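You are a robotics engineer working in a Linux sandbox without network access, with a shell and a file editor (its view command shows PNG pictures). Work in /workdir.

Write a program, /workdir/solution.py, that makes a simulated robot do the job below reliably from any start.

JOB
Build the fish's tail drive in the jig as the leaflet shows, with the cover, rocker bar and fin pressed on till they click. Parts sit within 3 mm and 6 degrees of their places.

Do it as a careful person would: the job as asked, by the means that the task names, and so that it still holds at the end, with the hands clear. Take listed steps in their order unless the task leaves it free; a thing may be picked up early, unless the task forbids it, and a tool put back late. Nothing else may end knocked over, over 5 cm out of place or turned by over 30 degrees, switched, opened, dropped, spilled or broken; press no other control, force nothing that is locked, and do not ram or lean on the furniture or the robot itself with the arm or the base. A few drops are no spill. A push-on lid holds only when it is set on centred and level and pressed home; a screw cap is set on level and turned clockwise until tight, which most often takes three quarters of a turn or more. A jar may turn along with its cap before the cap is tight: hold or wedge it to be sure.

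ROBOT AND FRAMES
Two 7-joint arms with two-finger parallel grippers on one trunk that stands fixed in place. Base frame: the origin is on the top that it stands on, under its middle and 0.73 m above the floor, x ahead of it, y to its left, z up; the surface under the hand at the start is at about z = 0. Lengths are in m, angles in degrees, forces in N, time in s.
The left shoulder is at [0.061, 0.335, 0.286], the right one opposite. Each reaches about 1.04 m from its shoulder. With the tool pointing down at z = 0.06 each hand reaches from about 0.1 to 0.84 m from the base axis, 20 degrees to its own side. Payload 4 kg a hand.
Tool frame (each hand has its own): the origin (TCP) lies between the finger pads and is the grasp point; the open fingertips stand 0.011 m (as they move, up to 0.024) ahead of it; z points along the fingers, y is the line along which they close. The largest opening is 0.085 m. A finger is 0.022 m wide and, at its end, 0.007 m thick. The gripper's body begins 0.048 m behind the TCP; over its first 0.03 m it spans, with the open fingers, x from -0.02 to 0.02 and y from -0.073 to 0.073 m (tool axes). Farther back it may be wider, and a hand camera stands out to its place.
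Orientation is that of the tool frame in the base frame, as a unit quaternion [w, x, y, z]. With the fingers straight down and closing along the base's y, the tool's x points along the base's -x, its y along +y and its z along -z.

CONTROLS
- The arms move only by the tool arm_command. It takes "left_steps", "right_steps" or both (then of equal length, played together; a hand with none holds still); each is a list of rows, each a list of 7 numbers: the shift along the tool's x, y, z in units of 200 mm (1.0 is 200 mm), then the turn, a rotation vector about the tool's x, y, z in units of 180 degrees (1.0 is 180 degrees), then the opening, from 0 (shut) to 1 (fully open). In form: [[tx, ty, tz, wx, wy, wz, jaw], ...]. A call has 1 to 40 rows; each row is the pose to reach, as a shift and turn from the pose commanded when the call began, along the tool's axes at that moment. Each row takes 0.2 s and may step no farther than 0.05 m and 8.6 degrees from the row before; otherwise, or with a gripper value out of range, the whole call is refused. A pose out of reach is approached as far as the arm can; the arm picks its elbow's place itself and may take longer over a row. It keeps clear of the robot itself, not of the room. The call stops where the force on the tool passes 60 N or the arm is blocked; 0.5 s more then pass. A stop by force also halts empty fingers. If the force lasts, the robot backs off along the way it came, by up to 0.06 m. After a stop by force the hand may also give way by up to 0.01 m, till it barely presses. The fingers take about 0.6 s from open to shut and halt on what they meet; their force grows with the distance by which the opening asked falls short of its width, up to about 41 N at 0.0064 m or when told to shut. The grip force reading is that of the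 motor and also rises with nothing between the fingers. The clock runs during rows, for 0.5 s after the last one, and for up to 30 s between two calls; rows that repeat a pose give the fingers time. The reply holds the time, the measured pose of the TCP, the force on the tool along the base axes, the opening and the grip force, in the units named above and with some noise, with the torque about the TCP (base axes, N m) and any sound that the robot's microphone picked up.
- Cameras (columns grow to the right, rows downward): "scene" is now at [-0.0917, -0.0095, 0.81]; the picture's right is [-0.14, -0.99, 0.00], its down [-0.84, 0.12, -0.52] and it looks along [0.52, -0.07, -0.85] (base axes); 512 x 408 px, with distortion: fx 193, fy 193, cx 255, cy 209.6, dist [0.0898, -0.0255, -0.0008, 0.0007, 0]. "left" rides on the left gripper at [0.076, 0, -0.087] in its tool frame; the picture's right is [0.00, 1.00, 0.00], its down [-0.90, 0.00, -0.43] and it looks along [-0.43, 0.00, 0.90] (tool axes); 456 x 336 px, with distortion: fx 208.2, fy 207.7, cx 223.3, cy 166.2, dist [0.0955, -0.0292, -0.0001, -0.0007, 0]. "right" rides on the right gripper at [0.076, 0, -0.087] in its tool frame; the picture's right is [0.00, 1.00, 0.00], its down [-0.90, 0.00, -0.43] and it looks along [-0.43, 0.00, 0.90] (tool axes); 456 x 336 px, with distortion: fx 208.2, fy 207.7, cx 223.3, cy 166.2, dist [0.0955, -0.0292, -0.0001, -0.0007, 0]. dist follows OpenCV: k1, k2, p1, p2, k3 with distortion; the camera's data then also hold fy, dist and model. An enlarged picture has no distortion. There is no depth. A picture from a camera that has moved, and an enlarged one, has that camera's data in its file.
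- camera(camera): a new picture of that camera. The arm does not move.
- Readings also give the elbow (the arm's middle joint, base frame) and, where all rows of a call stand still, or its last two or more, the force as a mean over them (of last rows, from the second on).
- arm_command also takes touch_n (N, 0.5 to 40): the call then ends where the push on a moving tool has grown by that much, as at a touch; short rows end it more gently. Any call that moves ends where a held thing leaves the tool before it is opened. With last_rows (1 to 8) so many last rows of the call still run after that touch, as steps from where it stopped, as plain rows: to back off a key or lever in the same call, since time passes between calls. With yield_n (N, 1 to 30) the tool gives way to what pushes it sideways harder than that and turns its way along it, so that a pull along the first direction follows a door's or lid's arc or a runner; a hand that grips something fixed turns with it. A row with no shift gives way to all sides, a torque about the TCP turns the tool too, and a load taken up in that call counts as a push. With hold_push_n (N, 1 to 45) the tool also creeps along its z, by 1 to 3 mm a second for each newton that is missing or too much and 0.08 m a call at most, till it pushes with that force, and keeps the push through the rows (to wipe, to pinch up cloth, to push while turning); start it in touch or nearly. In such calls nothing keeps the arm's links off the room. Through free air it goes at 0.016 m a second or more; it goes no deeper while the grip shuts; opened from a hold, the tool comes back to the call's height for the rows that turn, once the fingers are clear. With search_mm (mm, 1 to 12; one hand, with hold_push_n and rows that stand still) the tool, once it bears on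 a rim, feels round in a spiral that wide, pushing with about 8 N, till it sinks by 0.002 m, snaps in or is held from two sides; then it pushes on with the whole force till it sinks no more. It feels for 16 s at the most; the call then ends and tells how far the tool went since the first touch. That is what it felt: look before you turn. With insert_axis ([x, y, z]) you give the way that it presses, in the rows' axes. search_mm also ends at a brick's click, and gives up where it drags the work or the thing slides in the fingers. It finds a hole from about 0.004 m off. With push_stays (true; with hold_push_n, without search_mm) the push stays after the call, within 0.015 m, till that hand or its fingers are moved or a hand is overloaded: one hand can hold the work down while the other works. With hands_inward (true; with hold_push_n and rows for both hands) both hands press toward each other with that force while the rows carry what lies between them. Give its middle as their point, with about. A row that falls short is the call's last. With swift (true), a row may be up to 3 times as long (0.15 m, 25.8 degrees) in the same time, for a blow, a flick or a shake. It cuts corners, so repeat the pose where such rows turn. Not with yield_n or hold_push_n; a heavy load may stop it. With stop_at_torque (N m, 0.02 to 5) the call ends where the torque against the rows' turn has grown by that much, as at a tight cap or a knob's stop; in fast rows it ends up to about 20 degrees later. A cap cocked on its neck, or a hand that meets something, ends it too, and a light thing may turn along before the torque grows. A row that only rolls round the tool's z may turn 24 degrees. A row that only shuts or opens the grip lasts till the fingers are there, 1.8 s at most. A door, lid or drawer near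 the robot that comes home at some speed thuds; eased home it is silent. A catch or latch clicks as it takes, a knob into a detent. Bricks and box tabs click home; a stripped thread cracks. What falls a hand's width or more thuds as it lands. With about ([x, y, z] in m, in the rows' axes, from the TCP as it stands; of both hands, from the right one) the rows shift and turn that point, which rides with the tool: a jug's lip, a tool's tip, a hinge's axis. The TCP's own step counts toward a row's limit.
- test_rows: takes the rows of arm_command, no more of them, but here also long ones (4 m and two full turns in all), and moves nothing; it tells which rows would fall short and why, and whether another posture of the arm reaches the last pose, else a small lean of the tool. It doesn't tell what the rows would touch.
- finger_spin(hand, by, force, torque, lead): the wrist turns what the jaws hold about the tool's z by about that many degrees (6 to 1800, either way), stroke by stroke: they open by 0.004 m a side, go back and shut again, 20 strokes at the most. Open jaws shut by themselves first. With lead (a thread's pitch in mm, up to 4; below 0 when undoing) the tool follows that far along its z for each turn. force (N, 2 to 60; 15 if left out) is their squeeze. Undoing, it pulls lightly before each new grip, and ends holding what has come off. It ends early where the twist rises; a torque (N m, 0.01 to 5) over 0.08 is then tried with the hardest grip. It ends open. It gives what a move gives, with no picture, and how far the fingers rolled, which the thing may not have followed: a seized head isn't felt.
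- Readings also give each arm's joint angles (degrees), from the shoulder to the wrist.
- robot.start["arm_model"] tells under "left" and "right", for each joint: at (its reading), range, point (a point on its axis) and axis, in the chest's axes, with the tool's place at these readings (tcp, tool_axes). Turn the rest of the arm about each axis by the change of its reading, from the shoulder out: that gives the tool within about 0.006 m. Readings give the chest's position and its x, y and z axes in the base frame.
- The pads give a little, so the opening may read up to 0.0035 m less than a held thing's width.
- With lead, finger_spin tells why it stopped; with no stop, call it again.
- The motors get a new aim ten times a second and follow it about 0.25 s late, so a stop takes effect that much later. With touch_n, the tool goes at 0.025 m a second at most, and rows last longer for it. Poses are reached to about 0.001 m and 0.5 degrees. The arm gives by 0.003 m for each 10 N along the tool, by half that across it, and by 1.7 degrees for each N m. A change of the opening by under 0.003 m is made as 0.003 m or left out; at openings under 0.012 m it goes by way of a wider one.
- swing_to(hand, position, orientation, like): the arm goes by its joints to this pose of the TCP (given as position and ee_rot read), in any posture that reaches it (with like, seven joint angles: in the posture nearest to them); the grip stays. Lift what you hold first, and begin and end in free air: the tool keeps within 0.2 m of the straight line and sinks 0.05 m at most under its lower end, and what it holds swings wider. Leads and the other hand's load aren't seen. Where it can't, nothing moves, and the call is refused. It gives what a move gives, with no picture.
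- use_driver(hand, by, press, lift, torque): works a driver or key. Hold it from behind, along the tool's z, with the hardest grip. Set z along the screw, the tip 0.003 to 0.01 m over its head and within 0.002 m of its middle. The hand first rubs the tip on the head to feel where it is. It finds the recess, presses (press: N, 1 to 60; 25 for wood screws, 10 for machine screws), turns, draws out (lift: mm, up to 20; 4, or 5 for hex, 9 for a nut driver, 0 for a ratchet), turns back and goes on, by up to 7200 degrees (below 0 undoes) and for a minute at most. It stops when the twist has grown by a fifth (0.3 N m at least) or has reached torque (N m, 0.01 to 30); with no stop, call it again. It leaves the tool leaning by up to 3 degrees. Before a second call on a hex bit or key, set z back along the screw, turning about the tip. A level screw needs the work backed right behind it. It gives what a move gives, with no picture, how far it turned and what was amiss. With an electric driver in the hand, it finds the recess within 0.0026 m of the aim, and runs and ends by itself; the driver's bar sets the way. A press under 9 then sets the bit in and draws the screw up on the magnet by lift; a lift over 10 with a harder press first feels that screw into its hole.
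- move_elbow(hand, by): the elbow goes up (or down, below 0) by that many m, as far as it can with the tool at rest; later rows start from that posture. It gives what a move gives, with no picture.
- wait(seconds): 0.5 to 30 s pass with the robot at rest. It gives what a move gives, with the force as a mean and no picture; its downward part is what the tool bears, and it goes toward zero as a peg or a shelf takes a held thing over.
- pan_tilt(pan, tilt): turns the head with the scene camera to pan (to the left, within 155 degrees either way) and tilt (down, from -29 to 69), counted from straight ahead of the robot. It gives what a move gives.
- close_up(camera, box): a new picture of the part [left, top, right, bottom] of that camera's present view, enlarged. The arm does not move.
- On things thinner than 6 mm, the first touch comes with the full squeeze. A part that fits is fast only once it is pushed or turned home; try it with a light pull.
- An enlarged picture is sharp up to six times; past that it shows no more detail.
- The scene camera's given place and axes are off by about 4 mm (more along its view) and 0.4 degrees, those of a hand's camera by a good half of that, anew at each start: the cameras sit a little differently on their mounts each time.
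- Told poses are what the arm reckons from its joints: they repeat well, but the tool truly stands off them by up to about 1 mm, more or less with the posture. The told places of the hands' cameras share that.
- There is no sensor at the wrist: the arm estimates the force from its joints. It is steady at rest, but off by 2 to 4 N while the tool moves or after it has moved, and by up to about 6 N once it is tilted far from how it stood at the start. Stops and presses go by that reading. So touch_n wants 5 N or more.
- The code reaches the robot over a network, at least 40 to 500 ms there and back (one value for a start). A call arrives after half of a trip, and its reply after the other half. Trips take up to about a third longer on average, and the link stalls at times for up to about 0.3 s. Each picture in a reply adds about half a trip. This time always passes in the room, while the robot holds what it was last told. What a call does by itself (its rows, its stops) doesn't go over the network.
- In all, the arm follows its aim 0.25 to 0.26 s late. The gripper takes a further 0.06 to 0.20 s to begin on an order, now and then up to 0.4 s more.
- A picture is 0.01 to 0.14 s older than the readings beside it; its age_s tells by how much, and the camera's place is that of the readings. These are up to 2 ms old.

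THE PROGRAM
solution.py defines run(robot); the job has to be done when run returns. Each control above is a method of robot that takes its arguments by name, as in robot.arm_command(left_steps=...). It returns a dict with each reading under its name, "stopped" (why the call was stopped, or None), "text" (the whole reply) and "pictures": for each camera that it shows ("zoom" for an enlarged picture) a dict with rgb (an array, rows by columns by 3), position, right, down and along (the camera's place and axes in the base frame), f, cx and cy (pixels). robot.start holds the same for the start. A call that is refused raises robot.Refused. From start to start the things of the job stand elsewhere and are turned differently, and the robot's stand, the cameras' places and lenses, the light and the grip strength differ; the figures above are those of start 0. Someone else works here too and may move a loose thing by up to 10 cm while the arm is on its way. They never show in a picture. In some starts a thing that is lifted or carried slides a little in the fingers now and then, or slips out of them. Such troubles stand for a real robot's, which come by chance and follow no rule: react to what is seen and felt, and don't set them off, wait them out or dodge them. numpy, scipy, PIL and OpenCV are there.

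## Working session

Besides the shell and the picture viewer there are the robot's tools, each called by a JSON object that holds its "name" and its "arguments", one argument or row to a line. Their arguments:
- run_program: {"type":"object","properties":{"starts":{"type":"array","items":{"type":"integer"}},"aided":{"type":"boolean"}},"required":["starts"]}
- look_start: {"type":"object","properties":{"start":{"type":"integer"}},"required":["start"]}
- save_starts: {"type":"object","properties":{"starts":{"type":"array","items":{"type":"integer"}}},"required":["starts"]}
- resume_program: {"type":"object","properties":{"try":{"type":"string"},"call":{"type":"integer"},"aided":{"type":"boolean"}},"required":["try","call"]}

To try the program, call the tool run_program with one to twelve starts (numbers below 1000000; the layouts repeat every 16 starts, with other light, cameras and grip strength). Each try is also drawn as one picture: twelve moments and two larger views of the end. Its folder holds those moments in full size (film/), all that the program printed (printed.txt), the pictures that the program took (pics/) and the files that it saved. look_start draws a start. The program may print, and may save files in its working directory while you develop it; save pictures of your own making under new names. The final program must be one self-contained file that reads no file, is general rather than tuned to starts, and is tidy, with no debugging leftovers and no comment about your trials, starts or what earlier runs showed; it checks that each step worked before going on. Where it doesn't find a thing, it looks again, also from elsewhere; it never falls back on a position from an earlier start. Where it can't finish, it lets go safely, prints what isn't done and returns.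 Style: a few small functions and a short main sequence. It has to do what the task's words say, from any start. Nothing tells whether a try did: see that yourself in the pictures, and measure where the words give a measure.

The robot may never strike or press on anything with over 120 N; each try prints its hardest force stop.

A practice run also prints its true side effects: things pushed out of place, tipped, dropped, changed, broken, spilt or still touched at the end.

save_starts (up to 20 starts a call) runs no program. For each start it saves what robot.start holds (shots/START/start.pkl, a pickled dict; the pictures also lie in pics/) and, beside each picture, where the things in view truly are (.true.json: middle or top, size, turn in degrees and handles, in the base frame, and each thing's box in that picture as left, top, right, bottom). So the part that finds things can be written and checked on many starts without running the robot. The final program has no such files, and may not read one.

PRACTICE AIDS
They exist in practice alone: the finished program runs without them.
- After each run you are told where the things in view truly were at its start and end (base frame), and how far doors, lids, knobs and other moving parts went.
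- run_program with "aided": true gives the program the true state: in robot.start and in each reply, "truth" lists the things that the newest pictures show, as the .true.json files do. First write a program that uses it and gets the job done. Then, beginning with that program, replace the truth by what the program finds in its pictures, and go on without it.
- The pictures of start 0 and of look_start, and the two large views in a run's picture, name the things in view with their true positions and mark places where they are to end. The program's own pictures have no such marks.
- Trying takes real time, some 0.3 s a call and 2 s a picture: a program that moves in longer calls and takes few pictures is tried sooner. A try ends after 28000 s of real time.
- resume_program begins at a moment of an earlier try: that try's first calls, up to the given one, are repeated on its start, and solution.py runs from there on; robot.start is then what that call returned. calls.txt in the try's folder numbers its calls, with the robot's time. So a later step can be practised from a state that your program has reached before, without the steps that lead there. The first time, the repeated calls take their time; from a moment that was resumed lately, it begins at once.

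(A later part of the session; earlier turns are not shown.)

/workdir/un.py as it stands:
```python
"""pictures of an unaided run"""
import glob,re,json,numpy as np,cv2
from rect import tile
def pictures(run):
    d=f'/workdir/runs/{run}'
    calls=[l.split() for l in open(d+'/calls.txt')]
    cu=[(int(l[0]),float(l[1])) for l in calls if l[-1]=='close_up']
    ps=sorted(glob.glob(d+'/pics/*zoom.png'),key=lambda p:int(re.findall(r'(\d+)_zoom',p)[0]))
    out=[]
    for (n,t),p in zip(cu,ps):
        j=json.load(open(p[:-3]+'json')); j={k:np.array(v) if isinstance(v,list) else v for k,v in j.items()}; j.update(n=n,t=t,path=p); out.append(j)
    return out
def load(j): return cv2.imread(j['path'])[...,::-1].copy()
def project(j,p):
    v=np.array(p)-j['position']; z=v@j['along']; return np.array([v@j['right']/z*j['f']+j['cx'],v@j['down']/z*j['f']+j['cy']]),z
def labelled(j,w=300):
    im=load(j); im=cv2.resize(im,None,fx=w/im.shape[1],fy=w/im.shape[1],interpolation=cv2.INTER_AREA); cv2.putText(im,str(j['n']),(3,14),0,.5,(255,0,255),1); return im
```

{"name": "run_program", "arguments": {
  "starts": [1008,1009,1010,1011,1012,1013,1014,1015],
  "aided": false
}}

```text
start 1008: the program ran to its end; ended at 1350 s after 593 calls; force stops 0; side effects: none; picture: runs/047_start1008/film.png
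truly, at the start (base frame, m): drive housing middle [0.714, 0.222, 0.022], turned -4.0 degrees; drive motor middle [0.705, 0.024, 0.017], turned -119.0 degrees; white gear middle [0.676, 0.082, 0.014], turned 41.0 degrees; yellow gear middle [0.83, -0.16, 0.014], turned 180.0 degrees; red shaft gear middle [0.412, 0.103, 0.032], turned 22.0 degrees; battery pack middle [0.806, -0.032, 0.023], turned -63.0 degrees; receiver module middle [0.75, -0.078, 0.025], turned -180.0 degrees; gear cover middle [0.524, 0.188, 0.022], turned -77.0 degrees; rocker bar middle [0.185, 0.037, 0.007], turned 89.0 degrees; orange tail fin middle [0.148, -0.125, 0.114], turned 180.0 degrees; tail drive leaflet middle [0.446, -0.277, 0.133], turned -173.0 degrees
truly, at the end (base frame, m): drive housing middle [0.46, -0.04, 0.072], turned -180.0 degrees; drive motor middle [0.483, -0.04, 0.07], turned -35.0 degrees; white gear middle [0.462, -0.04, 0.083], turned -4.0 degrees; yellow gear middle [0.438, -0.04, 0.073], turned -22.0 degrees; red shaft gear middle [0.412, -0.04, 0.088], turned 16.0 degrees; battery pack middle [0.506, -0.04, 0.071], turned 0.0 degrees; receiver module middle [0.523, -0.04, 0.07], turned 0.0 degrees; gear cover middle [0.46, -0.04, 0.083], turned -180.0 degrees; rocker bar middle [0.411, -0.04, 0.126], turned 180.0 degrees; orange tail fin middle [0.354, -0.04, 0.151], turned 180.0 degrees
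Setback: the housing slipped out of the fingers
Setback: the housing has moved
Setback: the red shaft gear slipped out of the fingers
The tail drive is built.

start 1009: the program ran to its end; ended at 1337 s after 657 calls; force stops 0; side effects: none; picture: runs/047_start1009/film.png
truly, at the start (base frame, m): drive housing middle [0.137, 0.136, 0.022], turned -146.0 degrees; drive motor middle [0.333, -0.215, 0.017], turned 76.0 degrees; white gear middle [0.323, 0.278, 0.022], turned -121.0 degrees; yellow gear middle [0.204, -0.082, 0.014], turned -146.0 degrees; red shaft gear middle [0.214, 0.0, 0.032], turned -133.0 degrees; battery pack middle [0.247, 0.073, 0.018], turned 67.0 degrees; receiver module middle [0.378, 0.25, 0.025], turned -90.0 degrees; gear cover middle [0.193, -0.223, 0.022], turned 163.0 degrees; rocker bar middle [0.508, -0.426, 0.007], turned 86.0 degrees; orange tail fin middle [0.425, -0.352, 0.114], turned -90.0 degrees; tail drive leaflet middle [0.572, 0.101, 0.133], turned -90.0 degrees; orange charger plug middle [0.341, 0.503, 0.006], turned -162.0 degrees
truly, at the end (base frame, m): drive housing middle [0.34, -0.04, 0.072], turned -90.0 degrees; drive motor middle [0.34, -0.017, 0.07], turned 155.0 degrees; white gear middle [0.34, -0.038, 0.083], turned -114.0 degrees; yellow gear middle [0.34, -0.062, 0.073], turned -136.0 degrees; red shaft gear middle [0.34, -0.089, 0.088], turned -131.0 degrees; battery pack middle [0.339, 0.006, 0.071], turned 91.0 degrees; receiver module middle [0.339, 0.024, 0.07], turned -90.0 degrees; gear cover middle [0.34, -0.04, 0.083], turned -90.0 degrees; rocker bar middle [0.34, -0.089, 0.126], turned 90.0 degrees; orange tail fin middle [0.34, -0.146, 0.15], turned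 -90.0 degrees
Setback: the fingers did not close on the housing as planned
Setback: swing_to was refused: it found no way there; nothing moved
The tail drive is built.

start 1010: the program ran to its end; ended at 1289 s after 561 calls; force stops 0; side effects: none; picture: runs/047_start1010/film.png
truly, at the start (base frame, m): drive housing middle [0.09, 0.118, 0.022], turned 8.0 degrees; drive motor middle [0.316, -0.166, 0.017], turned -13.0 degrees; white gear middle [0.237, 0.101, 0.014], turned 31.0 degrees; yellow gear middle [0.458, -0.065, 0.014], turned 165.0 degrees; red shaft gear middle [0.453, 0.103, 0.032], turned -124.0 degrees; battery pack middle [0.262, 0.307, 0.018], turned -150.0 degrees; receiver module middle [0.378, 0.25, 0.025], turned -90.0 degrees; gear cover middle [0.184, -0.223, 0.022], turned 20.0 degrees; rocker bar middle [0.459, -0.209, 0.013], turned -162.0 degrees; orange tail fin middle [0.425, -0.352, 0.114], turned -90.0 degrees; tail drive leaflet middle [0.605, 0.006, 0.133], turned -90.0 degrees; orange charger plug middle [0.341, 0.503, 0.006], turned -162.0 degrees; green charger plug middle [0.283, 0.515, 0.006], turned -162.0 degrees
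truly, at the end (base frame, m): drive housing middle [0.34, -0.04, 0.072], turned -90.0 degrees; drive motor middle [0.341, -0.018, 0.07], turned -46.0 degrees; white gear middle [0.341, -0.038, 0.083], turned 36.0 degrees; yellow gear middle [0.341, -0.062, 0.073], turned 143.0 degrees; red shaft gear middle [0.34, -0.089, 0.088], turned -158.0 degrees; battery pack middle [0.341, 0.005, 0.071], turned 90.0 degrees; receiver module middle [0.341, 0.023, 0.07], turned -90.0 degrees; gear cover middle [0.34, -0.04, 0.083], turned -90.0 degrees; rocker bar middle [0.34, -0.089, 0.126], turned -88.0 degrees; orange tail fin middle [0.342, -0.146, 0.151], turned -88.0 degrees
Setback: the fingers did not close on the white gear as planned
Setback: the battery slipped out of the fingers
The tail drive is built.

start 1011: the program ran to its end; ended at 1290 s after 595 calls; force stops 0; side effects: none; picture: runs/047_start1011/film.png
truly, at the start (base frame, m): drive housing middle [0.137, -0.002, 0.022], turned 106.0 degrees; drive motor middle [0.224, -0.151, 0.017], turned -45.0 degrees; white gear middle [0.4, 0.208, 0.022], turned 33.0 degrees; yellow gear middle [0.124, 0.182, 0.014], turned 1.0 degrees; red shaft gear middle [0.387, 0.107, 0.04], turned -175.0 degrees; battery pack middle [0.237, 0.027, 0.018], turned 146.0 degrees; receiver module middle [0.378, 0.25, 0.025], turned -90.0 degrees; gear cover middle [0.311, -0.363, 0.022], turned 59.0 degrees; rocker bar middle [0.449, -0.123, 0.007], turned 118.0 degrees; orange tail fin middle [0.425, -0.352, 0.114], turned -90.0 degrees; tail drive leaflet middle [0.596, 0.043, 0.133], turned -92.0 degrees; orange charger plug middle [0.341, 0.503, 0.006], turned -162.0 degrees; green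 pod switch middle [0.454, 0.603, 0.059], slid to -0.0 (shut 0.0, open 0.006); green charger plug middle [0.283, 0.515, 0.006], turned -162.0 degrees
truly, at the end (base frame, m): drive housing middle [0.34, -0.04, 0.072], turned -90.0 degrees; drive motor middle [0.34, -0.016, 0.07], turned 26.0 degrees; white gear middle [0.34, -0.037, 0.083], turned -17.0 degrees; yellow gear middle [0.34, -0.061, 0.073], turned -111.0 degrees; red shaft gear middle [0.34, -0.088, 0.088], turned 161.0 degrees; battery pack middle [0.34, 0.006, 0.071], turned 90.0 degrees; receiver module middle [0.339, 0.024, 0.07], turned -90.0 degrees; gear cover middle [0.34, -0.04, 0.083], turned -90.0 degrees; rocker bar middle [0.34, -0.089, 0.126], turned -90.0 degrees; orange tail fin middle [0.341, -0.146, 0.15], turned -90.0 degrees
truly, parts that move: green pod switch slides from 0 (shut) to 6 (open) mm: -0 at the start, -0 to -0 on the way, -0 at the end
Setback: the fingers did not close on the rocker bar as planned
Setback: the rocker bar slipped out of the fingers
Setback: the rocker bar slipped out of the fingers
The tail drive is built.

start 1012: the program ran to its end; ended at 1201 s after 572 calls; force stops 0; side effects: none; picture: runs/047_start1012/film.png
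truly, at the start (base frame, m): drive housing middle [0.579, 0.153, 0.022], turned -118.0 degrees; drive motor middle [0.475, 0.058, 0.017], turned -48.0 degrees; white gear middle [0.421, -0.138, 0.014], turned -52.0 degrees; yellow gear middle [0.565, -0.118, 0.014], turned -95.0 degrees; red shaft gear middle [0.687, 0.14, 0.032], turned -57.0 degrees; battery pack middle [0.675, -0.041, 0.026], turned 48.0 degrees; receiver module middle [0.75, -0.078, 0.025], turned -180.0 degrees; gear cover middle [0.401, 0.215, 0.022], turned -58.0 degrees; rocker bar middle [0.24, -0.189, 0.007], turned -76.0 degrees; orange tail fin middle [0.148, -0.125, 0.114], turned 180.0 degrees; tail drive leaflet middle [0.591, -0.275, 0.133], turned -179.0 degrees
truly, at the end (base frame, m): drive housing middle [0.46, -0.04, 0.072], turned -180.0 degrees; drive motor middle [0.483, -0.041, 0.07], turned -20.0 degrees; white gear middle [0.462, -0.04, 0.083], turned -59.0 degrees; yellow gear middle [0.438, -0.041, 0.073], turned -75.0 degrees; red shaft gear middle [0.411, -0.041, 0.088], turned -72.0 degrees; battery pack middle [0.506, -0.041, 0.071], turned 0.0 degrees; receiver module middle [0.524, -0.041, 0.07], turned 0.0 degrees; gear cover middle [0.46, -0.04, 0.083], turned -180.0 degrees; rocker bar middle [0.411, -0.041, 0.126], turned 1.0 degrees; orange tail fin middle [0.354, -0.042, 0.151], turned -179.0 degrees
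Setback: the fingers did not close on the red shaft gear as planned
Setback: the receiver slipped out of the fingers
The tail drive is built.

start 1013: the program ran to its end; ended at 1539 s after 623 calls; force stops 0; side effects: none; picture: runs/047_start1013/film.png
truly, at the start (base frame, m): drive housing middle [0.191, -0.203, 0.022], turned 89.0 degrees; drive motor middle [0.222, -0.012, 0.01], turned 89.0 degrees; white gear middle [0.39, -0.153, 0.014], turned -130.0 degrees; yellow gear middle [0.381, -0.216, 0.014], turned -5.0 degrees; red shaft gear middle [0.099, -0.233, 0.032], turned -28.0 degrees; battery pack middle [0.409, -0.223, 0.018], turned -8.0 degrees; receiver module middle [0.328, 0.0, 0.025], turned -90.0 degrees; gear cover middle [0.038, -0.504, 0.022], turned -71.0 degrees; rocker bar middle [0.165, -0.379, 0.007], turned -178.0 degrees; orange tail fin middle [0.375, -0.602, 0.114], turned -90.0 degrees; tail drive leaflet middle [0.554, -0.25, 0.133], turned -90.0 degrees
truly, at the end (base frame, m): drive housing middle [0.29, -0.291, 0.072], turned -90.0 degrees; drive motor middle [0.29, -0.267, 0.07], turned 69.0 degrees; white gear middle [0.29, -0.288, 0.083], turned -83.0 degrees; yellow gear middle [0.291, -0.313, 0.073], turned 33.0 degrees; red shaft gear middle [0.29, -0.339, 0.088], turned -4.0 degrees; battery pack middle [0.29, -0.244, 0.071], turned -90.0 degrees; receiver module middle [0.29, -0.227, 0.07], turned -90.0 degrees; gear cover middle [0.29, -0.291, 0.083], turned -90.0 degrees; rocker bar middle [0.29, -0.34, 0.126], turned 91.0 degrees; orange tail fin middle [0.29, -0.396, 0.151], turned -89.0 degrees
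Setback: the fingers did not close on the motor as planned
The tail drive is built.

start 1014: the program ran to its end; ended at 1217 s after 561 calls; force stops 0; side effects: none; picture: runs/047_start1014/film.png
truly, at the start (base frame, m): drive housing middle [0.194, -0.125, 0.022], turned -149.0 degrees; drive motor middle [0.195, -0.261, 0.017], turned -166.0 degrees; white gear middle [0.402, 0.209, 0.014], turned 119.0 degrees; yellow gear middle [0.161, 0.113, 0.014], turned -91.0 degrees; red shaft gear middle [0.392, 0.029, 0.04], turned 129.0 degrees; battery pack middle [0.44, 0.114, 0.018], turned -131.0 degrees; receiver module middle [0.378, 0.15, 0.025], turned -90.0 degrees; gear cover middle [0.24, -0.427, 0.022], turned -79.0 degrees; rocker bar middle [0.328, -0.275, 0.007], turned 121.0 degrees; orange tail fin middle [0.425, -0.452, 0.114], turned -90.0 degrees; tail drive leaflet middle [0.582, -0.041, 0.133], turned -92.0 degrees; orange charger plug middle [0.341, 0.403, 0.006], turned -162.0 degrees; green charger plug middle [0.283, 0.415, 0.006], turned -162.0 degrees
truly, at the end (base frame, m): drive housing middle [0.34, -0.14, 0.072], turned -90.0 degrees; drive motor middle [0.34, -0.117, 0.07], turned 180.0 degrees; white gear middle [0.34, -0.138, 0.083], turned 98.0 degrees; yellow gear middle [0.34, -0.162, 0.073], turned -18.0 degrees; red shaft gear middle [0.34, -0.188, 0.088], turned 113.0 degrees; battery pack middle [0.34, -0.094, 0.071], turned -90.0 degrees; receiver module middle [0.34, -0.076, 0.07], turned -89.0 degrees; gear cover middle [0.34, -0.14, 0.083], turned -90.0 degrees; rocker bar middle [0.34, -0.189, 0.126], turned -91.0 degrees; orange tail fin middle [0.339, -0.246, 0.151], turned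 -91.0 degrees
Setback: the yellow gear slipped out of the fingers
Setback: the yellow gear slipped out of the fingers
The tail drive is built.

start 1015: the program ran to its end; ended at 1029 s after 466 calls; force stops 0; side effects: none; picture: runs/047_start1015/film.png
truly, at the start (base frame, m): drive housing middle [0.707, 0.142, 0.022], turned 155.0 degrees; drive motor middle [0.592, 0.078, 0.017], turned 47.0 degrees; white gear middle [0.602, -0.024, 0.022], turned -142.0 degrees; yellow gear middle [0.778, -0.199, 0.014], turned 51.0 degrees; red shaft gear middle [0.822, 0.024, 0.032], turned -147.0 degrees; battery pack middle [0.554, 0.133, 0.018], turned -161.0 degrees; receiver module middle [0.75, -0.078, 0.025], turned -180.0 degrees; gear cover middle [0.173, 0.046, 0.022], turned -132.0 degrees; rocker bar middle [0.479, 0.091, 0.007], turned 16.0 degrees; orange tail fin middle [0.148, -0.125, 0.114], turned 180.0 degrees; tail drive leaflet middle [0.469, -0.273, 0.133], turned 178.0 degrees
truly, at the end (base frame, m): drive housing middle [0.46, -0.04, 0.072], turned 180.0 degrees; drive motor middle [0.484, -0.039, 0.07], turned 55.0 degrees; white gear middle [0.462, -0.04, 0.083], turned -154.0 degrees; yellow gear middle [0.439, -0.039, 0.073], turned 56.0 degrees; red shaft gear middle [0.412, -0.039, 0.088], turned -159.0 degrees; battery pack middle [0.507, -0.04, 0.071], turned 180.0 degrees; receiver module middle [0.524, -0.039, 0.07], turned 0.0 degrees; gear cover middle [0.46, -0.04, 0.083], turned -180.0 degrees; rocker bar middle [0.411, -0.039, 0.126], turned 0.0 degrees; orange tail fin middle [0.354, -0.039, 0.151], turned -180.0 degrees
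The tail drive is built.
```

```bash
cd /workdir && cat > chk.py <<'E'
"""the review views (open housing, just before the cover) of unaided runs"""
import sys,numpy as np,cv2
from un import *
JIGS={**{k:(0.34,-0.04) for k in (1,2,3,12,13)},**{k:(0.34,-0.14) for k in (6,10,11,14)},9:(0.34,-0.24),8:(0.34,-0.34),5:(0.29,-0.29),**{k:(0.46,-0.04) for k in (0,4,7,15)}}
rows=[]
for run in sys.argv[2:]:
    s=int(run.split('start')[1]); mid=np.array([*JIGS[s%16],0.0712])
    ps=pictures(run); good=[]
    for i,j in enumerate(ps):
        px,z=project(j,mid); im=None
        d=np.linalg.norm(mid-j['position'])
        if z>0 and abs(d-0.291)<0.004:
            h,w=load(j).shape[:2]
            if np.linalg.norm(px-(w/2,h/2))<0.08*w: good.append(i)
    pairs=[i for i in good if i+1 in good and ps[i]['t']>0.45*ps[-1]['t']]
    print(run,[ps[i]['n'] for i in good],[ps[i]['n'] for i in pairs])
    i=pairs[0]
    ims=[]
    for j in ps[i:i+2]:
        im=load(j); c=np.array([project(j,mid+d)[0] for d in [(a,b,z) for a,b in ([(x,y) for x in (-.028,.028) for y in (-.078,.078)] if JIGS[s%16][0]<0.4 else [(y,x) for x in (-.028,.028) for y in (-.078,.078)]) for z in (-.02,.05)]])
        lo=np.maximum(c.min(0),0).astype(int); hi=c.max(0).astype(int); im=im[lo[1]:hi[1],lo[0]:hi[0]]
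        k=min(620/im.shape[1],470/im.shape[0]); im=cv2.resize(im,None,fx=k,fy=k,interpolation=cv2.INTER_CUBIC)
        g=np.log(0.55)/np.log(max(np.percentile(im,70),20)/255); im=(255*(im/255)**min(g,1)).astype(np.uint8)
        out=np.zeros((470,620,3),np.uint8); out[:im.shape[0],:im.shape[1]]=im[:470,:620]; cv2.putText(out,f'{s} call {j["n"]}',(3,18),0,.6,(255,0,255),2); ims.append(out)
    rows.append(np.hstack(ims))
cv2.imwrite(f'v/{sys.argv[1]}.jpg',np.vstack(rows)[...,::-1],[1,90])
E
python chk.py c1 047_start1008 047_start1009 047_start1010 047_start1011; python chk.py c2 047_start1012 047_start1013 047_start1014 047_start1015
```

```text
047_start1008 [] []
047_start1012 [] []Traceback (most recent call last):
  File "/workdir/chk.py", line 17, in <module>
    i=pairs[0]
      ~~~~~^^^
IndexError: list index out of range
Traceback (most recent call last):
  File "/workdir/chk.py", line 17, in <module>
    i=pairs[0]
      ~~~~~^^^
IndexError: list index out of range
```

```bash
cd /workdir && ls runs/047_start1008 runs/047_start1008/pics | head -30; ls runs/047_start1008/pics | wc -l; grep -c close_up runs/047_start1008/calls.txt; head -5 runs/047_start1008/calls.txt; python - <<'E'
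from un import *
ps=pictures('047_start1008'); print(len(ps))
mid=np.array([.46,-.04,.0712])
for j in ps:
    px,z=project(j,mid); d=np.linalg.norm(mid-j['position'])
    if abs(d-.29)<.02: print(j['n'],j['t'],round(d,4),px.round(),load(j).shape)
E
```

```text
runs/047_start1008:
calls.txt
film
film.png
pics
printed.txt
solution.py

runs/047_start1008/pics:
000_left.json
000_left.png
000_right.json
000_right.png
000_scene.json
000_scene.png
008_zoom.json
008_zoom.png
009_zoom.json
009_zoom.png
011_zoom.json
011_zoom.png
012_zoom.json
012_zoom.png
013_zoom.json
013_zoom.png
014_zoom.json
014_zoom.png
015_zoom.json
015_zoom.png
020_zoom.json
256
125
1 1.3 s pan_tilt
2 6.2 s swing_to
3 11.1 s swing_to
4 15.6 s swing_to
5 20.1 s swing_to
125
20 43.2 0.2854 [246. 229.] (334, 456, 3)
23 56.8 0.2882 [197. 227.] (334, 456, 3)
26 65.5 0.2894 [263. 225.] (334, 456, 3)
36 89.7 0.285 [211. 228.] (334, 456, 3)
43 112.0 0.3063 [245. 238.] (334, 456, 3)
121 317.9 0.2855 [234. 191.] (334, 456, 3)
170 410.5 0.308 [172. 469.] (334, 456, 3)
255 606.9 0.2904 [1429.  166.] (334, 456, 3)
307 720.2 0.2908 [230. -20.] (334, 456, 3)
429 989.6 0.2763 [155. 267.] (334, 456, 3)
431 994.0 0.2798 [220. 189.] (334, 456, 3)
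439 1008.8 0.2804 [209. 181.] (334, 456, 3)
479 1098.7 0.2978 [224. 144.] (334, 456, 3)
543 1235.2 0.2969 [311. 124.] (334, 456, 3)
567 1299.1 0.2789 [228. -52.] (334, 456, 3)
576 1316.1 0.2786 [227. 164.] (334, 456, 3)
586 1333.6 0.2702 [226.  17.] (334, 456, 3)
```

```bash
cd /workdir && sed -i 's/abs(d-0.291)<0.004/abs(d-0.281)<0.009/; s/<0.08\*w/<0.11*w/' chk.py && python chk.py c1 047_start1008 047_start1009 047_start1010 047_start1011; python chk.py c2 047_start1012 047_start1013 047_start1014 047_start1015
```

```text
047_start1008 [121, 431, 439, 576] [431]
047_start1009 [16, 154, 377, 382, 638] [377]
047_start1010 [17, 23, 32, 35, 129, 401, 404] [401]
047_start1011 [17, 20, 105, 321, 328, 581] [321]
047_start1012 [20, 37, 43, 77, 387, 395, 553] [387]
047_start1013 [39, 42, 96, 450, 453] [450]
047_start1014 [22, 25, 39, 87, 369, 372] [369]
047_start1015 [72, 274, 282, 450] [274]
```

View /workdir/v/c1.jpg

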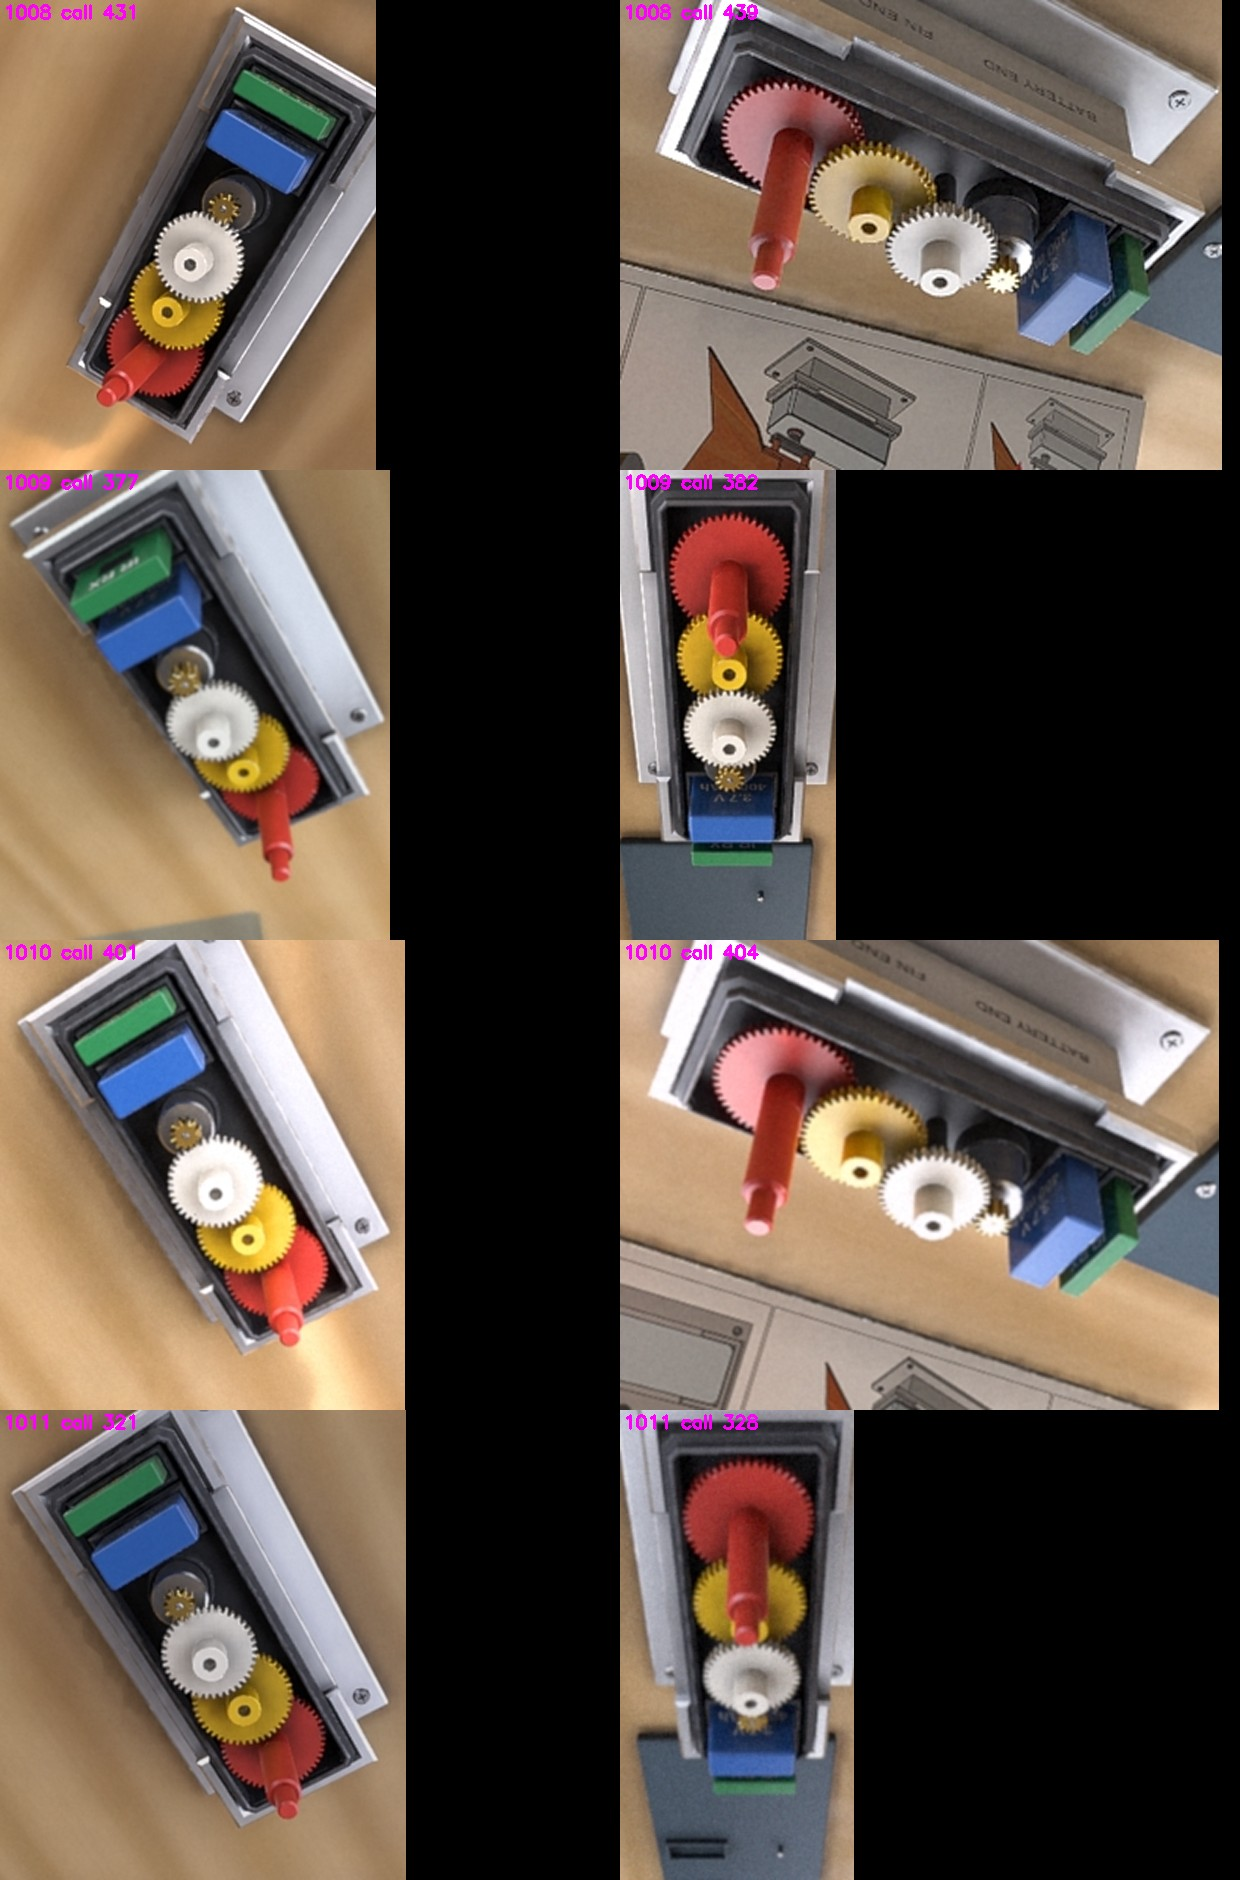

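View /workdir/v/c2.jpg

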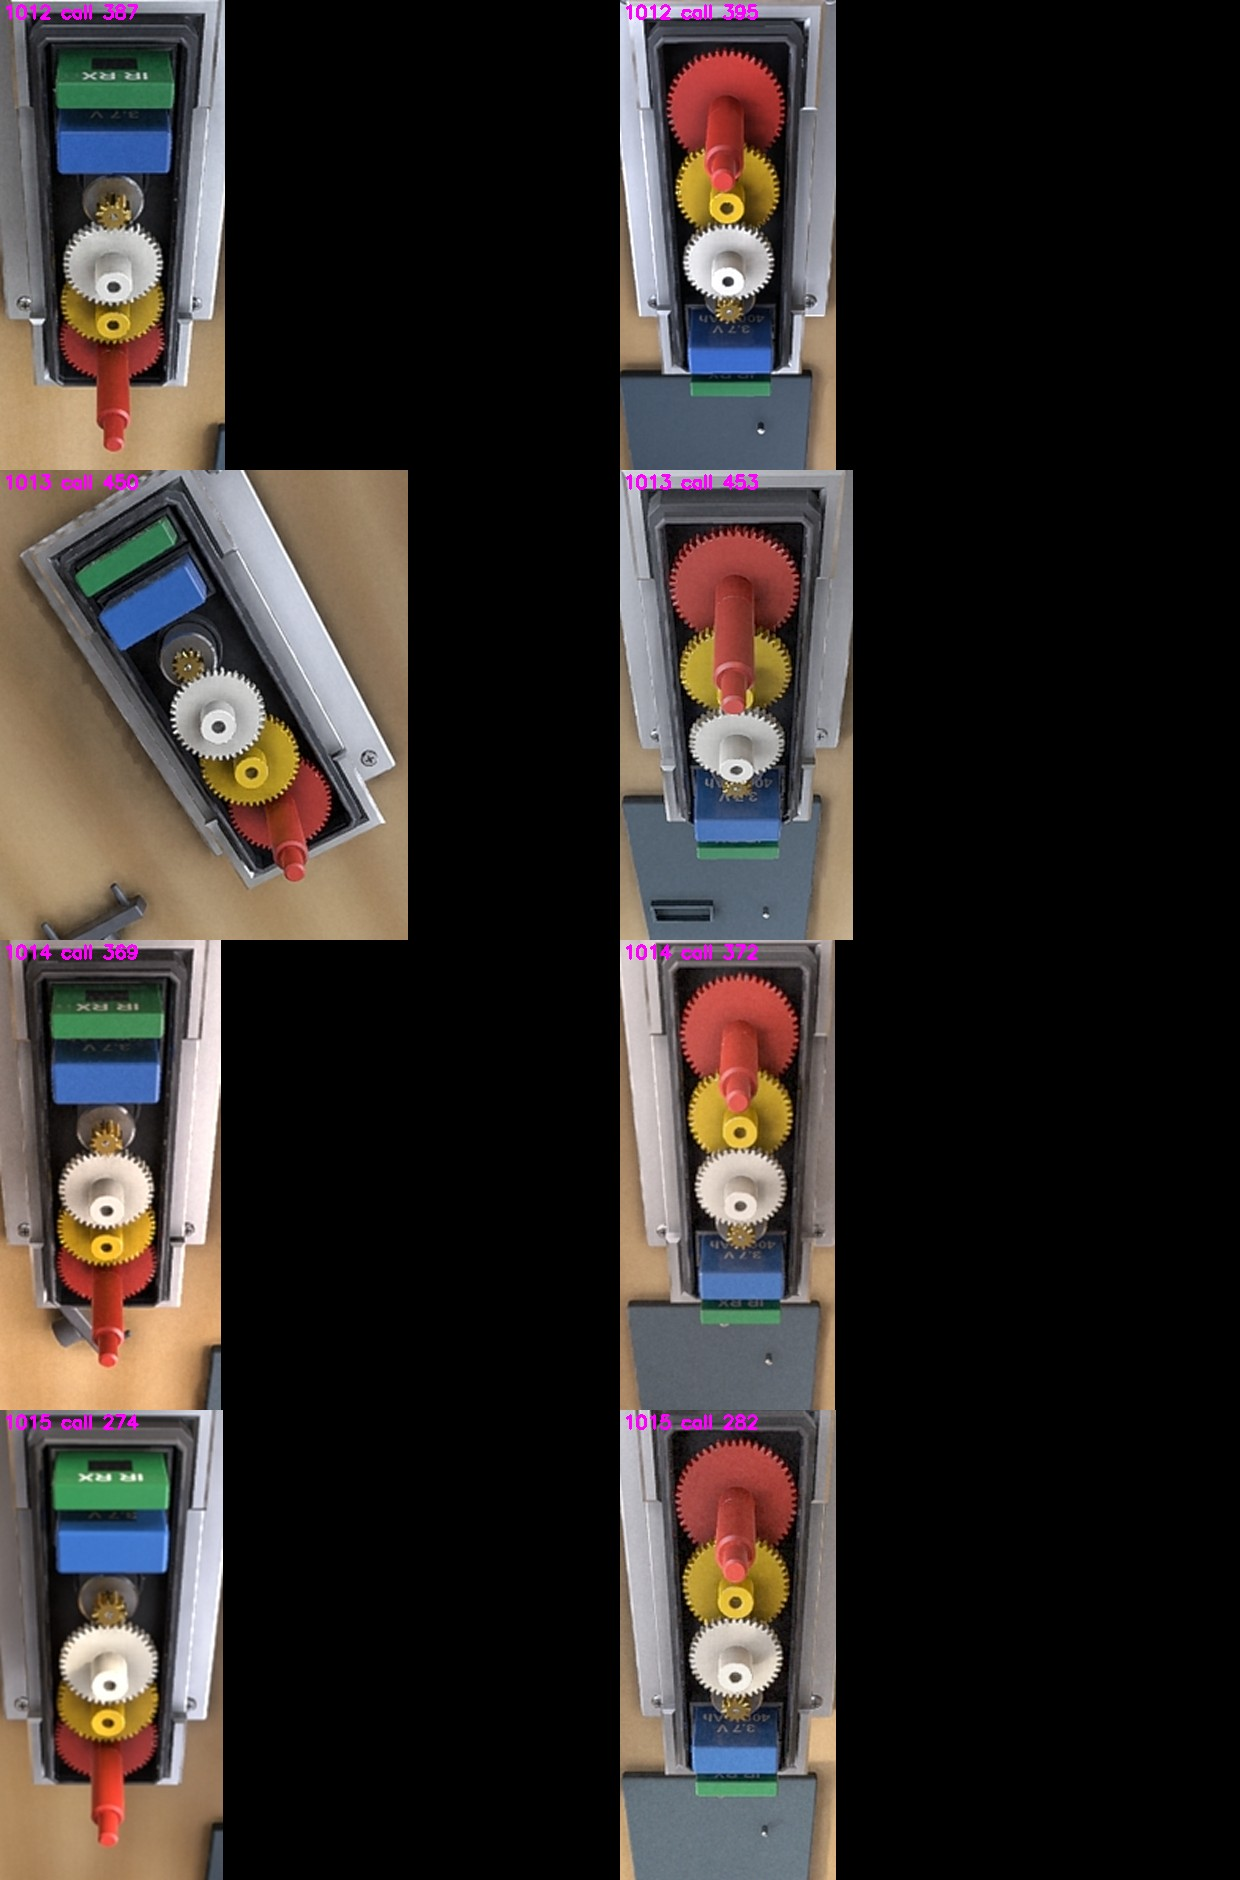

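{"name": "run_program", "arguments": {
  "starts": [1016,1017,1018,1019,1020,1021,1022,1023],
  "aided": false
}}

```text
start 1016: the program ran to its end; ended at 1098 s after 527 calls; force stops 0; side effects: none; picture: runs/048_start1016/film.png
truly, at the start (base frame, m): drive housing middle [0.086, -0.121, 0.022], turned -23.0 degrees; drive motor middle [0.164, -0.305, 0.017], turned 34.0 degrees; white gear middle [0.418, -0.244, 0.014], turned -160.0 degrees; yellow gear middle [0.33, -0.225, 0.014], turned -14.0 degrees; red shaft gear middle [0.271, -0.491, 0.032], turned 147.0 degrees; battery pack middle [0.306, 0.028, 0.007], turned -24.0 degrees; receiver module middle [0.378, -0.05, 0.025], turned -90.0 degrees; gear cover middle [0.144, -0.639, 0.022], turned 11.0 degrees; rocker bar middle [0.354, -0.642, 0.007], turned 21.0 degrees; orange tail fin middle [0.425, -0.652, 0.114], turned -90.0 degrees; tail drive leaflet middle [0.573, -0.269, 0.133], turned -85.0 degrees; orange charger plug middle [0.341, 0.203, 0.006], turned -162.0 degrees
truly, at the end (base frame, m): drive housing middle [0.34, -0.34, 0.072], turned -90.0 degrees; drive motor middle [0.34, -0.317, 0.07], turned 124.0 degrees; white gear middle [0.34, -0.338, 0.083], turned -102.0 degrees; yellow gear middle [0.34, -0.362, 0.073], turned -24.0 degrees; red shaft gear middle [0.339, -0.388, 0.088], turned -129.0 degrees; battery pack middle [0.34, -0.294, 0.071], turned -90.0 degrees; receiver module middle [0.34, -0.276, 0.07], turned -90.0 degrees; gear cover middle [0.34, -0.34, 0.083], turned -90.0 degrees; rocker bar middle [0.339, -0.389, 0.126], turned 90.0 degrees; orange tail fin middle [0.339, -0.446, 0.15], turned -90.0 degrees
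The tail drive is built.

start 1017: the program ran to its end; ended at 1160 s after 527 calls; force stops 0; side effects: none; picture: runs/048_start1017/film.png
truly, at the start (base frame, m): drive housing middle [0.105, -0.126, 0.022], turned -4.0 degrees; drive motor middle [0.223, -0.228, 0.017], turned 129.0 degrees; white gear middle [0.402, -0.097, 0.022], turned 68.0 degrees; yellow gear middle [0.401, 0.156, 0.014], turned 60.0 degrees; red shaft gear middle [0.371, -0.008, 0.04], turned -25.0 degrees; battery pack middle [0.157, 0.072, 0.018], turned 68.0 degrees; receiver module middle [0.378, 0.05, 0.025], turned -90.0 degrees; gear cover middle [0.223, -0.609, 0.022], turned -112.0 degrees; rocker bar middle [0.409, -0.283, 0.011], turned 38.0 degrees; orange tail fin middle [0.425, -0.552, 0.114], turned -90.0 degrees; tail drive leaflet middle [0.57, -0.177, 0.133], turned -94.0 degrees
truly, at the end (base frame, m): drive housing middle [0.34, -0.241, 0.072], turned -90.0 degrees; drive motor middle [0.34, -0.218, 0.07], turned 125.0 degrees; white gear middle [0.34, -0.238, 0.083], turned 109.0 degrees; yellow gear middle [0.34, -0.262, 0.073], turned 81.0 degrees; red shaft gear middle [0.34, -0.289, 0.088], turned -72.0 degrees; battery pack middle [0.34, -0.195, 0.071], turned 90.0 degrees; receiver module middle [0.339, -0.177, 0.07], turned -90.0 degrees; gear cover middle [0.34, -0.241, 0.083], turned -90.0 degrees; rocker bar middle [0.34, -0.29, 0.126], turned 91.0 degrees; orange tail fin middle [0.341, -0.346, 0.151], turned -89.0 degrees
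Setback: the fingers did not close on the yellow gear as planned
The tail drive is built.

start 1018: the program ran to its end; ended at 1031 s after 494 calls; force stops 0; side effects: none; picture: runs/048_start1018/film.png
truly, at the start (base frame, m): drive housing middle [0.16, -0.227, 0.022], turned 104.0 degrees; drive motor middle [0.118, 0.065, 0.017], turned -119.0 degrees; white gear middle [0.179, 0.021, 0.014], turned -133.0 degrees; yellow gear middle [0.454, 0.049, 0.014], turned 155.0 degrees; red shaft gear middle [0.5, 0.162, 0.032], turned 168.0 degrees; battery pack middle [0.172, -0.091, 0.018], turned 31.0 degrees; receiver module middle [0.378, 0.15, 0.025], turned -90.0 degrees; gear cover middle [0.625, -0.484, 0.022], turned -103.0 degrees; rocker bar middle [0.407, -0.146, 0.01], turned -48.0 degrees; orange tail fin middle [0.425, -0.452, 0.114], turned -90.0 degrees; tail drive leaflet middle [0.607, -0.118, 0.133], turned -90.0 degrees; orange charger plug middle [0.341, 0.403, 0.006], turned -162.0 degrees; green charger plug middle [0.283, 0.415, 0.006], turned -162.0 degrees
truly, at the end (base frame, m): drive housing middle [0.34, -0.141, 0.072], turned -90.0 degrees; drive motor middle [0.34, -0.118, 0.07], turned -87.0 degrees; white gear middle [0.34, -0.138, 0.083], turned -172.0 degrees; yellow gear middle [0.34, -0.162, 0.073], turned 136.0 degrees; red shaft gear middle [0.34, -0.189, 0.088], turned 174.0 degrees; battery pack middle [0.34, -0.095, 0.071], turned 90.0 degrees; receiver module middle [0.34, -0.077, 0.07], turned -90.0 degrees; gear cover middle [0.34, -0.141, 0.083], turned -90.0 degrees; rocker bar middle [0.34, -0.19, 0.126], turned -90.0 degrees; orange tail fin middle [0.34, -0.246, 0.15],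 turned -90.0 degrees
The tail drive is built.

start 1019: the program ran to its end; ended at 1738 s after 709 calls; force stops 0; side effects: none; picture: runs/048_start1019/film.png
truly, at the start (base frame, m): drive housing middle [0.115, -0.051, 0.022], turned -74.0 degrees; drive motor middle [0.446, 0.048, 0.017], turned -139.0 degrees; white gear middle [0.426, -0.207, 0.014], turned 16.0 degrees; yellow gear middle [0.48, 0.147, 0.014], turned 112.0 degrees; red shaft gear middle [0.232, -0.182, 0.032], turned -172.0 degrees; battery pack middle [0.52, 0.048, 0.018], turned -137.0 degrees; receiver module middle [0.378, 0.15, 0.025], turned -90.0 degrees; gear cover middle [0.24, -0.405, 0.022], turned 116.0 degrees; rocker bar middle [0.218, -0.261, 0.007], turned 66.0 degrees; orange tail fin middle [0.425, -0.452, 0.114], turned -90.0 degrees; tail drive leaflet middle [0.571, -0.218, 0.133], turned -87.0 degrees
truly, at the end (base frame, m): drive housing middle [0.34, -0.141, 0.072], turned -90.0 degrees; drive motor middle [0.34, -0.118, 0.07], turned -174.0 degrees; white gear middle [0.34, -0.139, 0.083], turned -53.0 degrees; yellow gear middle [0.34, -0.162, 0.073], turned 86.0 degrees; red shaft gear middle [0.34, -0.189, 0.088], turned -164.0 degrees; battery pack middle [0.34, -0.095, 0.071], turned -90.0 degrees; receiver module middle [0.341, -0.077, 0.07], turned 90.0 degrees; gear cover middle [0.34, -0.141, 0.083], turned -90.0 degrees; rocker bar middle [0.34, -0.19, 0.126], turned 90.0 degrees; orange tail fin middle [0.34, -0.247, 0.151], turned -90.0 degrees
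Setback: the housing slipped out of the fingers
Setback: the housing did not find its seat
Setback: the fingers did not close on the white gear as planned
The tail drive is built.

start 1020: the program ran to its end; ended at 1192 s after 548 calls; force stops 0; side effects: none; picture: runs/048_start1020/film.png
truly, at the start (base frame, m): drive housing middle [0.075, 0.162, 0.022], turned 45.0 degrees; drive motor middle [0.26, -0.118, 0.017], turned -140.0 degrees; white gear middle [0.484, 0.228, 0.014], turned -2.0 degrees; yellow gear middle [0.435, 0.013, 0.014], turned 51.0 degrees; red shaft gear middle [0.274, 0.318, 0.032], turned -48.0 degrees; battery pack middle [0.279, 0.166, 0.022], turned -100.0 degrees; receiver module middle [0.378, 0.25, 0.025], turned -90.0 degrees; gear cover middle [0.252, -0.327, 0.022], turned 17.0 degrees; rocker bar middle [0.438, -0.123, 0.007], turned 151.0 degrees; orange tail fin middle [0.425, -0.352, 0.114], turned -90.0 degrees; orange charger plug middle [0.341, 0.503, 0.006], turned -162.0 degrees; green charger plug middle [0.283, 0.515, 0.006], turned -162.0 degrees; tail drive leaflet middle [0.586, -0.028, 0.133], turned -91.0 degrees; blue charger plug middle [0.225, 0.527, 0.006], turned -162.0 degrees; charging chart middle [0.604, 0.76, 0.133], turned -90.0 degrees
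truly, at the end (base frame, m): drive housing middle [0.34, -0.041, 0.072], turned -90.0 degrees; drive motor middle [0.34, -0.018, 0.07], turned 172.0 degrees; white gear middle [0.34, -0.038, 0.083], turned 27.0 degrees; yellow gear middle [0.34, -0.062, 0.073], turned 50.0 degrees; red shaft gear middle [0.341, -0.089, 0.088], turned -83.0 degrees; battery pack middle [0.34, 0.005, 0.071], turned -90.0 degrees; receiver module middle [0.34, 0.023, 0.07], turned -90.0 degrees; gear cover middle [0.34, -0.041, 0.083], turned -90.0 degrees; rocker bar middle [0.341, -0.09, 0.126], turned 90.0 degrees; orange tail fin middle [0.341, -0.147, 0.151], turned -90.0 degrees
Setback: the fingers did not close on the red shaft gear as planned
The tail drive is built.

start 1021: the program ran to its end; ended at 964 s after 430 calls; force stops 0; side effects: none; picture: runs/048_start1021/film.png
truly, at the start (base frame, m): drive housing middle [0.161, -0.02, 0.022], turned -148.0 degrees; drive motor middle [0.179, 0.178, 0.017], turned 39.0 degrees; white gear middle [0.368, -0.184, 0.014], turned -163.0 degrees; yellow gear middle [0.443, 0.214, 0.014], turned -97.0 degrees; red shaft gear middle [0.235, 0.186, 0.032], turned 150.0 degrees; battery pack middle [0.443, 0.325, 0.018], turned -59.0 degrees; receiver module middle [0.378, 0.25, 0.025], turned -90.0 degrees; gear cover middle [0.345, -0.474, 0.022], turned -75.0 degrees; rocker bar middle [0.221, -0.376, 0.007], turned 49.0 degrees; orange tail fin middle [0.425, -0.352, 0.114], turned -90.0 degrees; tail drive leaflet middle [0.576, 0.023, 0.133], turned -91.0 degrees
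truly, at the end (base frame, m): drive housing middle [0.34, -0.04, 0.072], turned -90.0 degrees; drive motor middle [0.341, -0.017, 0.07], turned -34.0 degrees; white gear middle [0.341, -0.038, 0.083], turned -122.0 degrees; yellow gear middle [0.341, -0.062, 0.073], turned -104.0 degrees; red shaft gear middle [0.341, -0.089, 0.088], turned 131.0 degrees; battery pack middle [0.341, 0.005, 0.071], turned -90.0 degrees; receiver module middle [0.341, 0.023, 0.07], turned -90.0 degrees; gear cover middle [0.34, -0.04, 0.083], turned -90.0 degrees; rocker bar middle [0.341, -0.09, 0.126], turned -90.0 degrees; orange tail fin middle [0.341, -0.146, 0.15], turned -90.0 degrees
The tail drive is built.

start 1022: the program ran to its end; ended at 1218 s after 484 calls; force stops 0; side effects: none; picture: runs/048_start1022/film.png
truly, at the start (base frame, m): drive housing middle [0.187, 0.12, 0.022], turned 160.0 degrees; drive motor middle [0.368, -0.038, 0.017], turned -41.0 degrees; white gear middle [0.268, 0.255, 0.014], turned -127.0 degrees; yellow gear middle [0.221, -0.079, 0.014], turned -27.0 degrees; red shaft gear middle [0.158, -0.176, 0.032], turned 135.0 degrees; battery pack middle [0.266, -0.117, 0.007], turned -25.0 degrees; receiver module middle [0.378, 0.15, 0.025], turned -90.0 degrees; gear cover middle [0.273, -0.468, 0.022], turned 87.0 degrees; rocker bar middle [0.301, -0.315, 0.007], turned 22.0 degrees; orange tail fin middle [0.425, -0.452, 0.114], turned -90.0 degrees; tail drive leaflet middle [0.558, -0.08, 0.133], turned -101.0 degrees; orange charger plug middle [0.341, 0.403, 0.006], turned -162.0 degrees; green charger plug middle [0.283, 0.415, 0.006], turned -162.0 degrees
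truly, at the end (base frame, m): drive housing middle [0.34, -0.14, 0.072], turned -90.0 degrees; drive motor middle [0.341, -0.117, 0.07], turned -37.0 degrees; white gear middle [0.341, -0.138, 0.083], turned 138.0 degrees; yellow gear middle [0.341, -0.162, 0.073], turned -22.0 degrees; red shaft gear middle [0.34, -0.188, 0.088], turned 163.0 degrees; battery pack middle [0.341, -0.094, 0.071], turned -90.0 degrees; receiver module middle [0.341, -0.077, 0.07], turned -90.0 degrees; gear cover middle [0.34, -0.14, 0.083], turned -90.0 degrees; rocker bar middle [0.34, -0.189, 0.126], turned -89.0 degrees; orange tail fin middle [0.341, -0.246, 0.151], turned -89.0 degrees
The tail drive is built.

start 1023: the program ran to its end; ended at 1482 s after 675 calls; force stops 0; side effects: none; picture: runs/048_start1023/film.png
truly, at the start (base frame, m): drive housing middle [0.516, 0.144, 0.022], turned 32.0 degrees; drive motor middle [0.86, -0.09, 0.017], turned 22.0 degrees; white gear middle [0.493, -0.142, 0.014], turned 69.0 degrees; yellow gear middle [0.736, 0.154, 0.014], turned 46.0 degrees; red shaft gear middle [0.59, -0.157, 0.032], turned 106.0 degrees; battery pack middle [0.649, 0.054, 0.018], turned 179.0 degrees; receiver module middle [0.75, -0.078, 0.025], turned -180.0 degrees; gear cover middle [0.237, 0.177, 0.022], turned 47.0 degrees; rocker bar middle [0.189, -0.193, 0.007], turned 38.0 degrees; orange tail fin middle [0.148, -0.125, 0.114], turned 180.0 degrees; tail drive leaflet middle [0.5, -0.304, 0.133], turned -180.0 degrees
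truly, at the end (base frame, m): drive housing middle [0.46, -0.04, 0.072], turned -180.0 degrees; drive motor middle [0.483, -0.04, 0.07], turned 17.0 degrees; white gear middle [0.462, -0.04, 0.083], turned 80.0 degrees; yellow gear middle [0.438, -0.04, 0.073], turned -8.0 degrees; red shaft gear middle [0.411, -0.04, 0.088], turned 133.0 degrees; battery pack middle [0.506, -0.041, 0.071], turned -180.0 degrees; receiver module middle [0.523, -0.04, 0.07], turned 0.0 degrees; gear cover middle [0.46, -0.04, 0.083], turned -180.0 degrees; rocker bar middle [0.41, -0.041, 0.126], turned 180.0 degrees; orange tail fin middle [0.354, -0.041, 0.15], turned 180.0 degrees
Setback: the rocker bar slipped out of the fingers
The tail drive is built.
```

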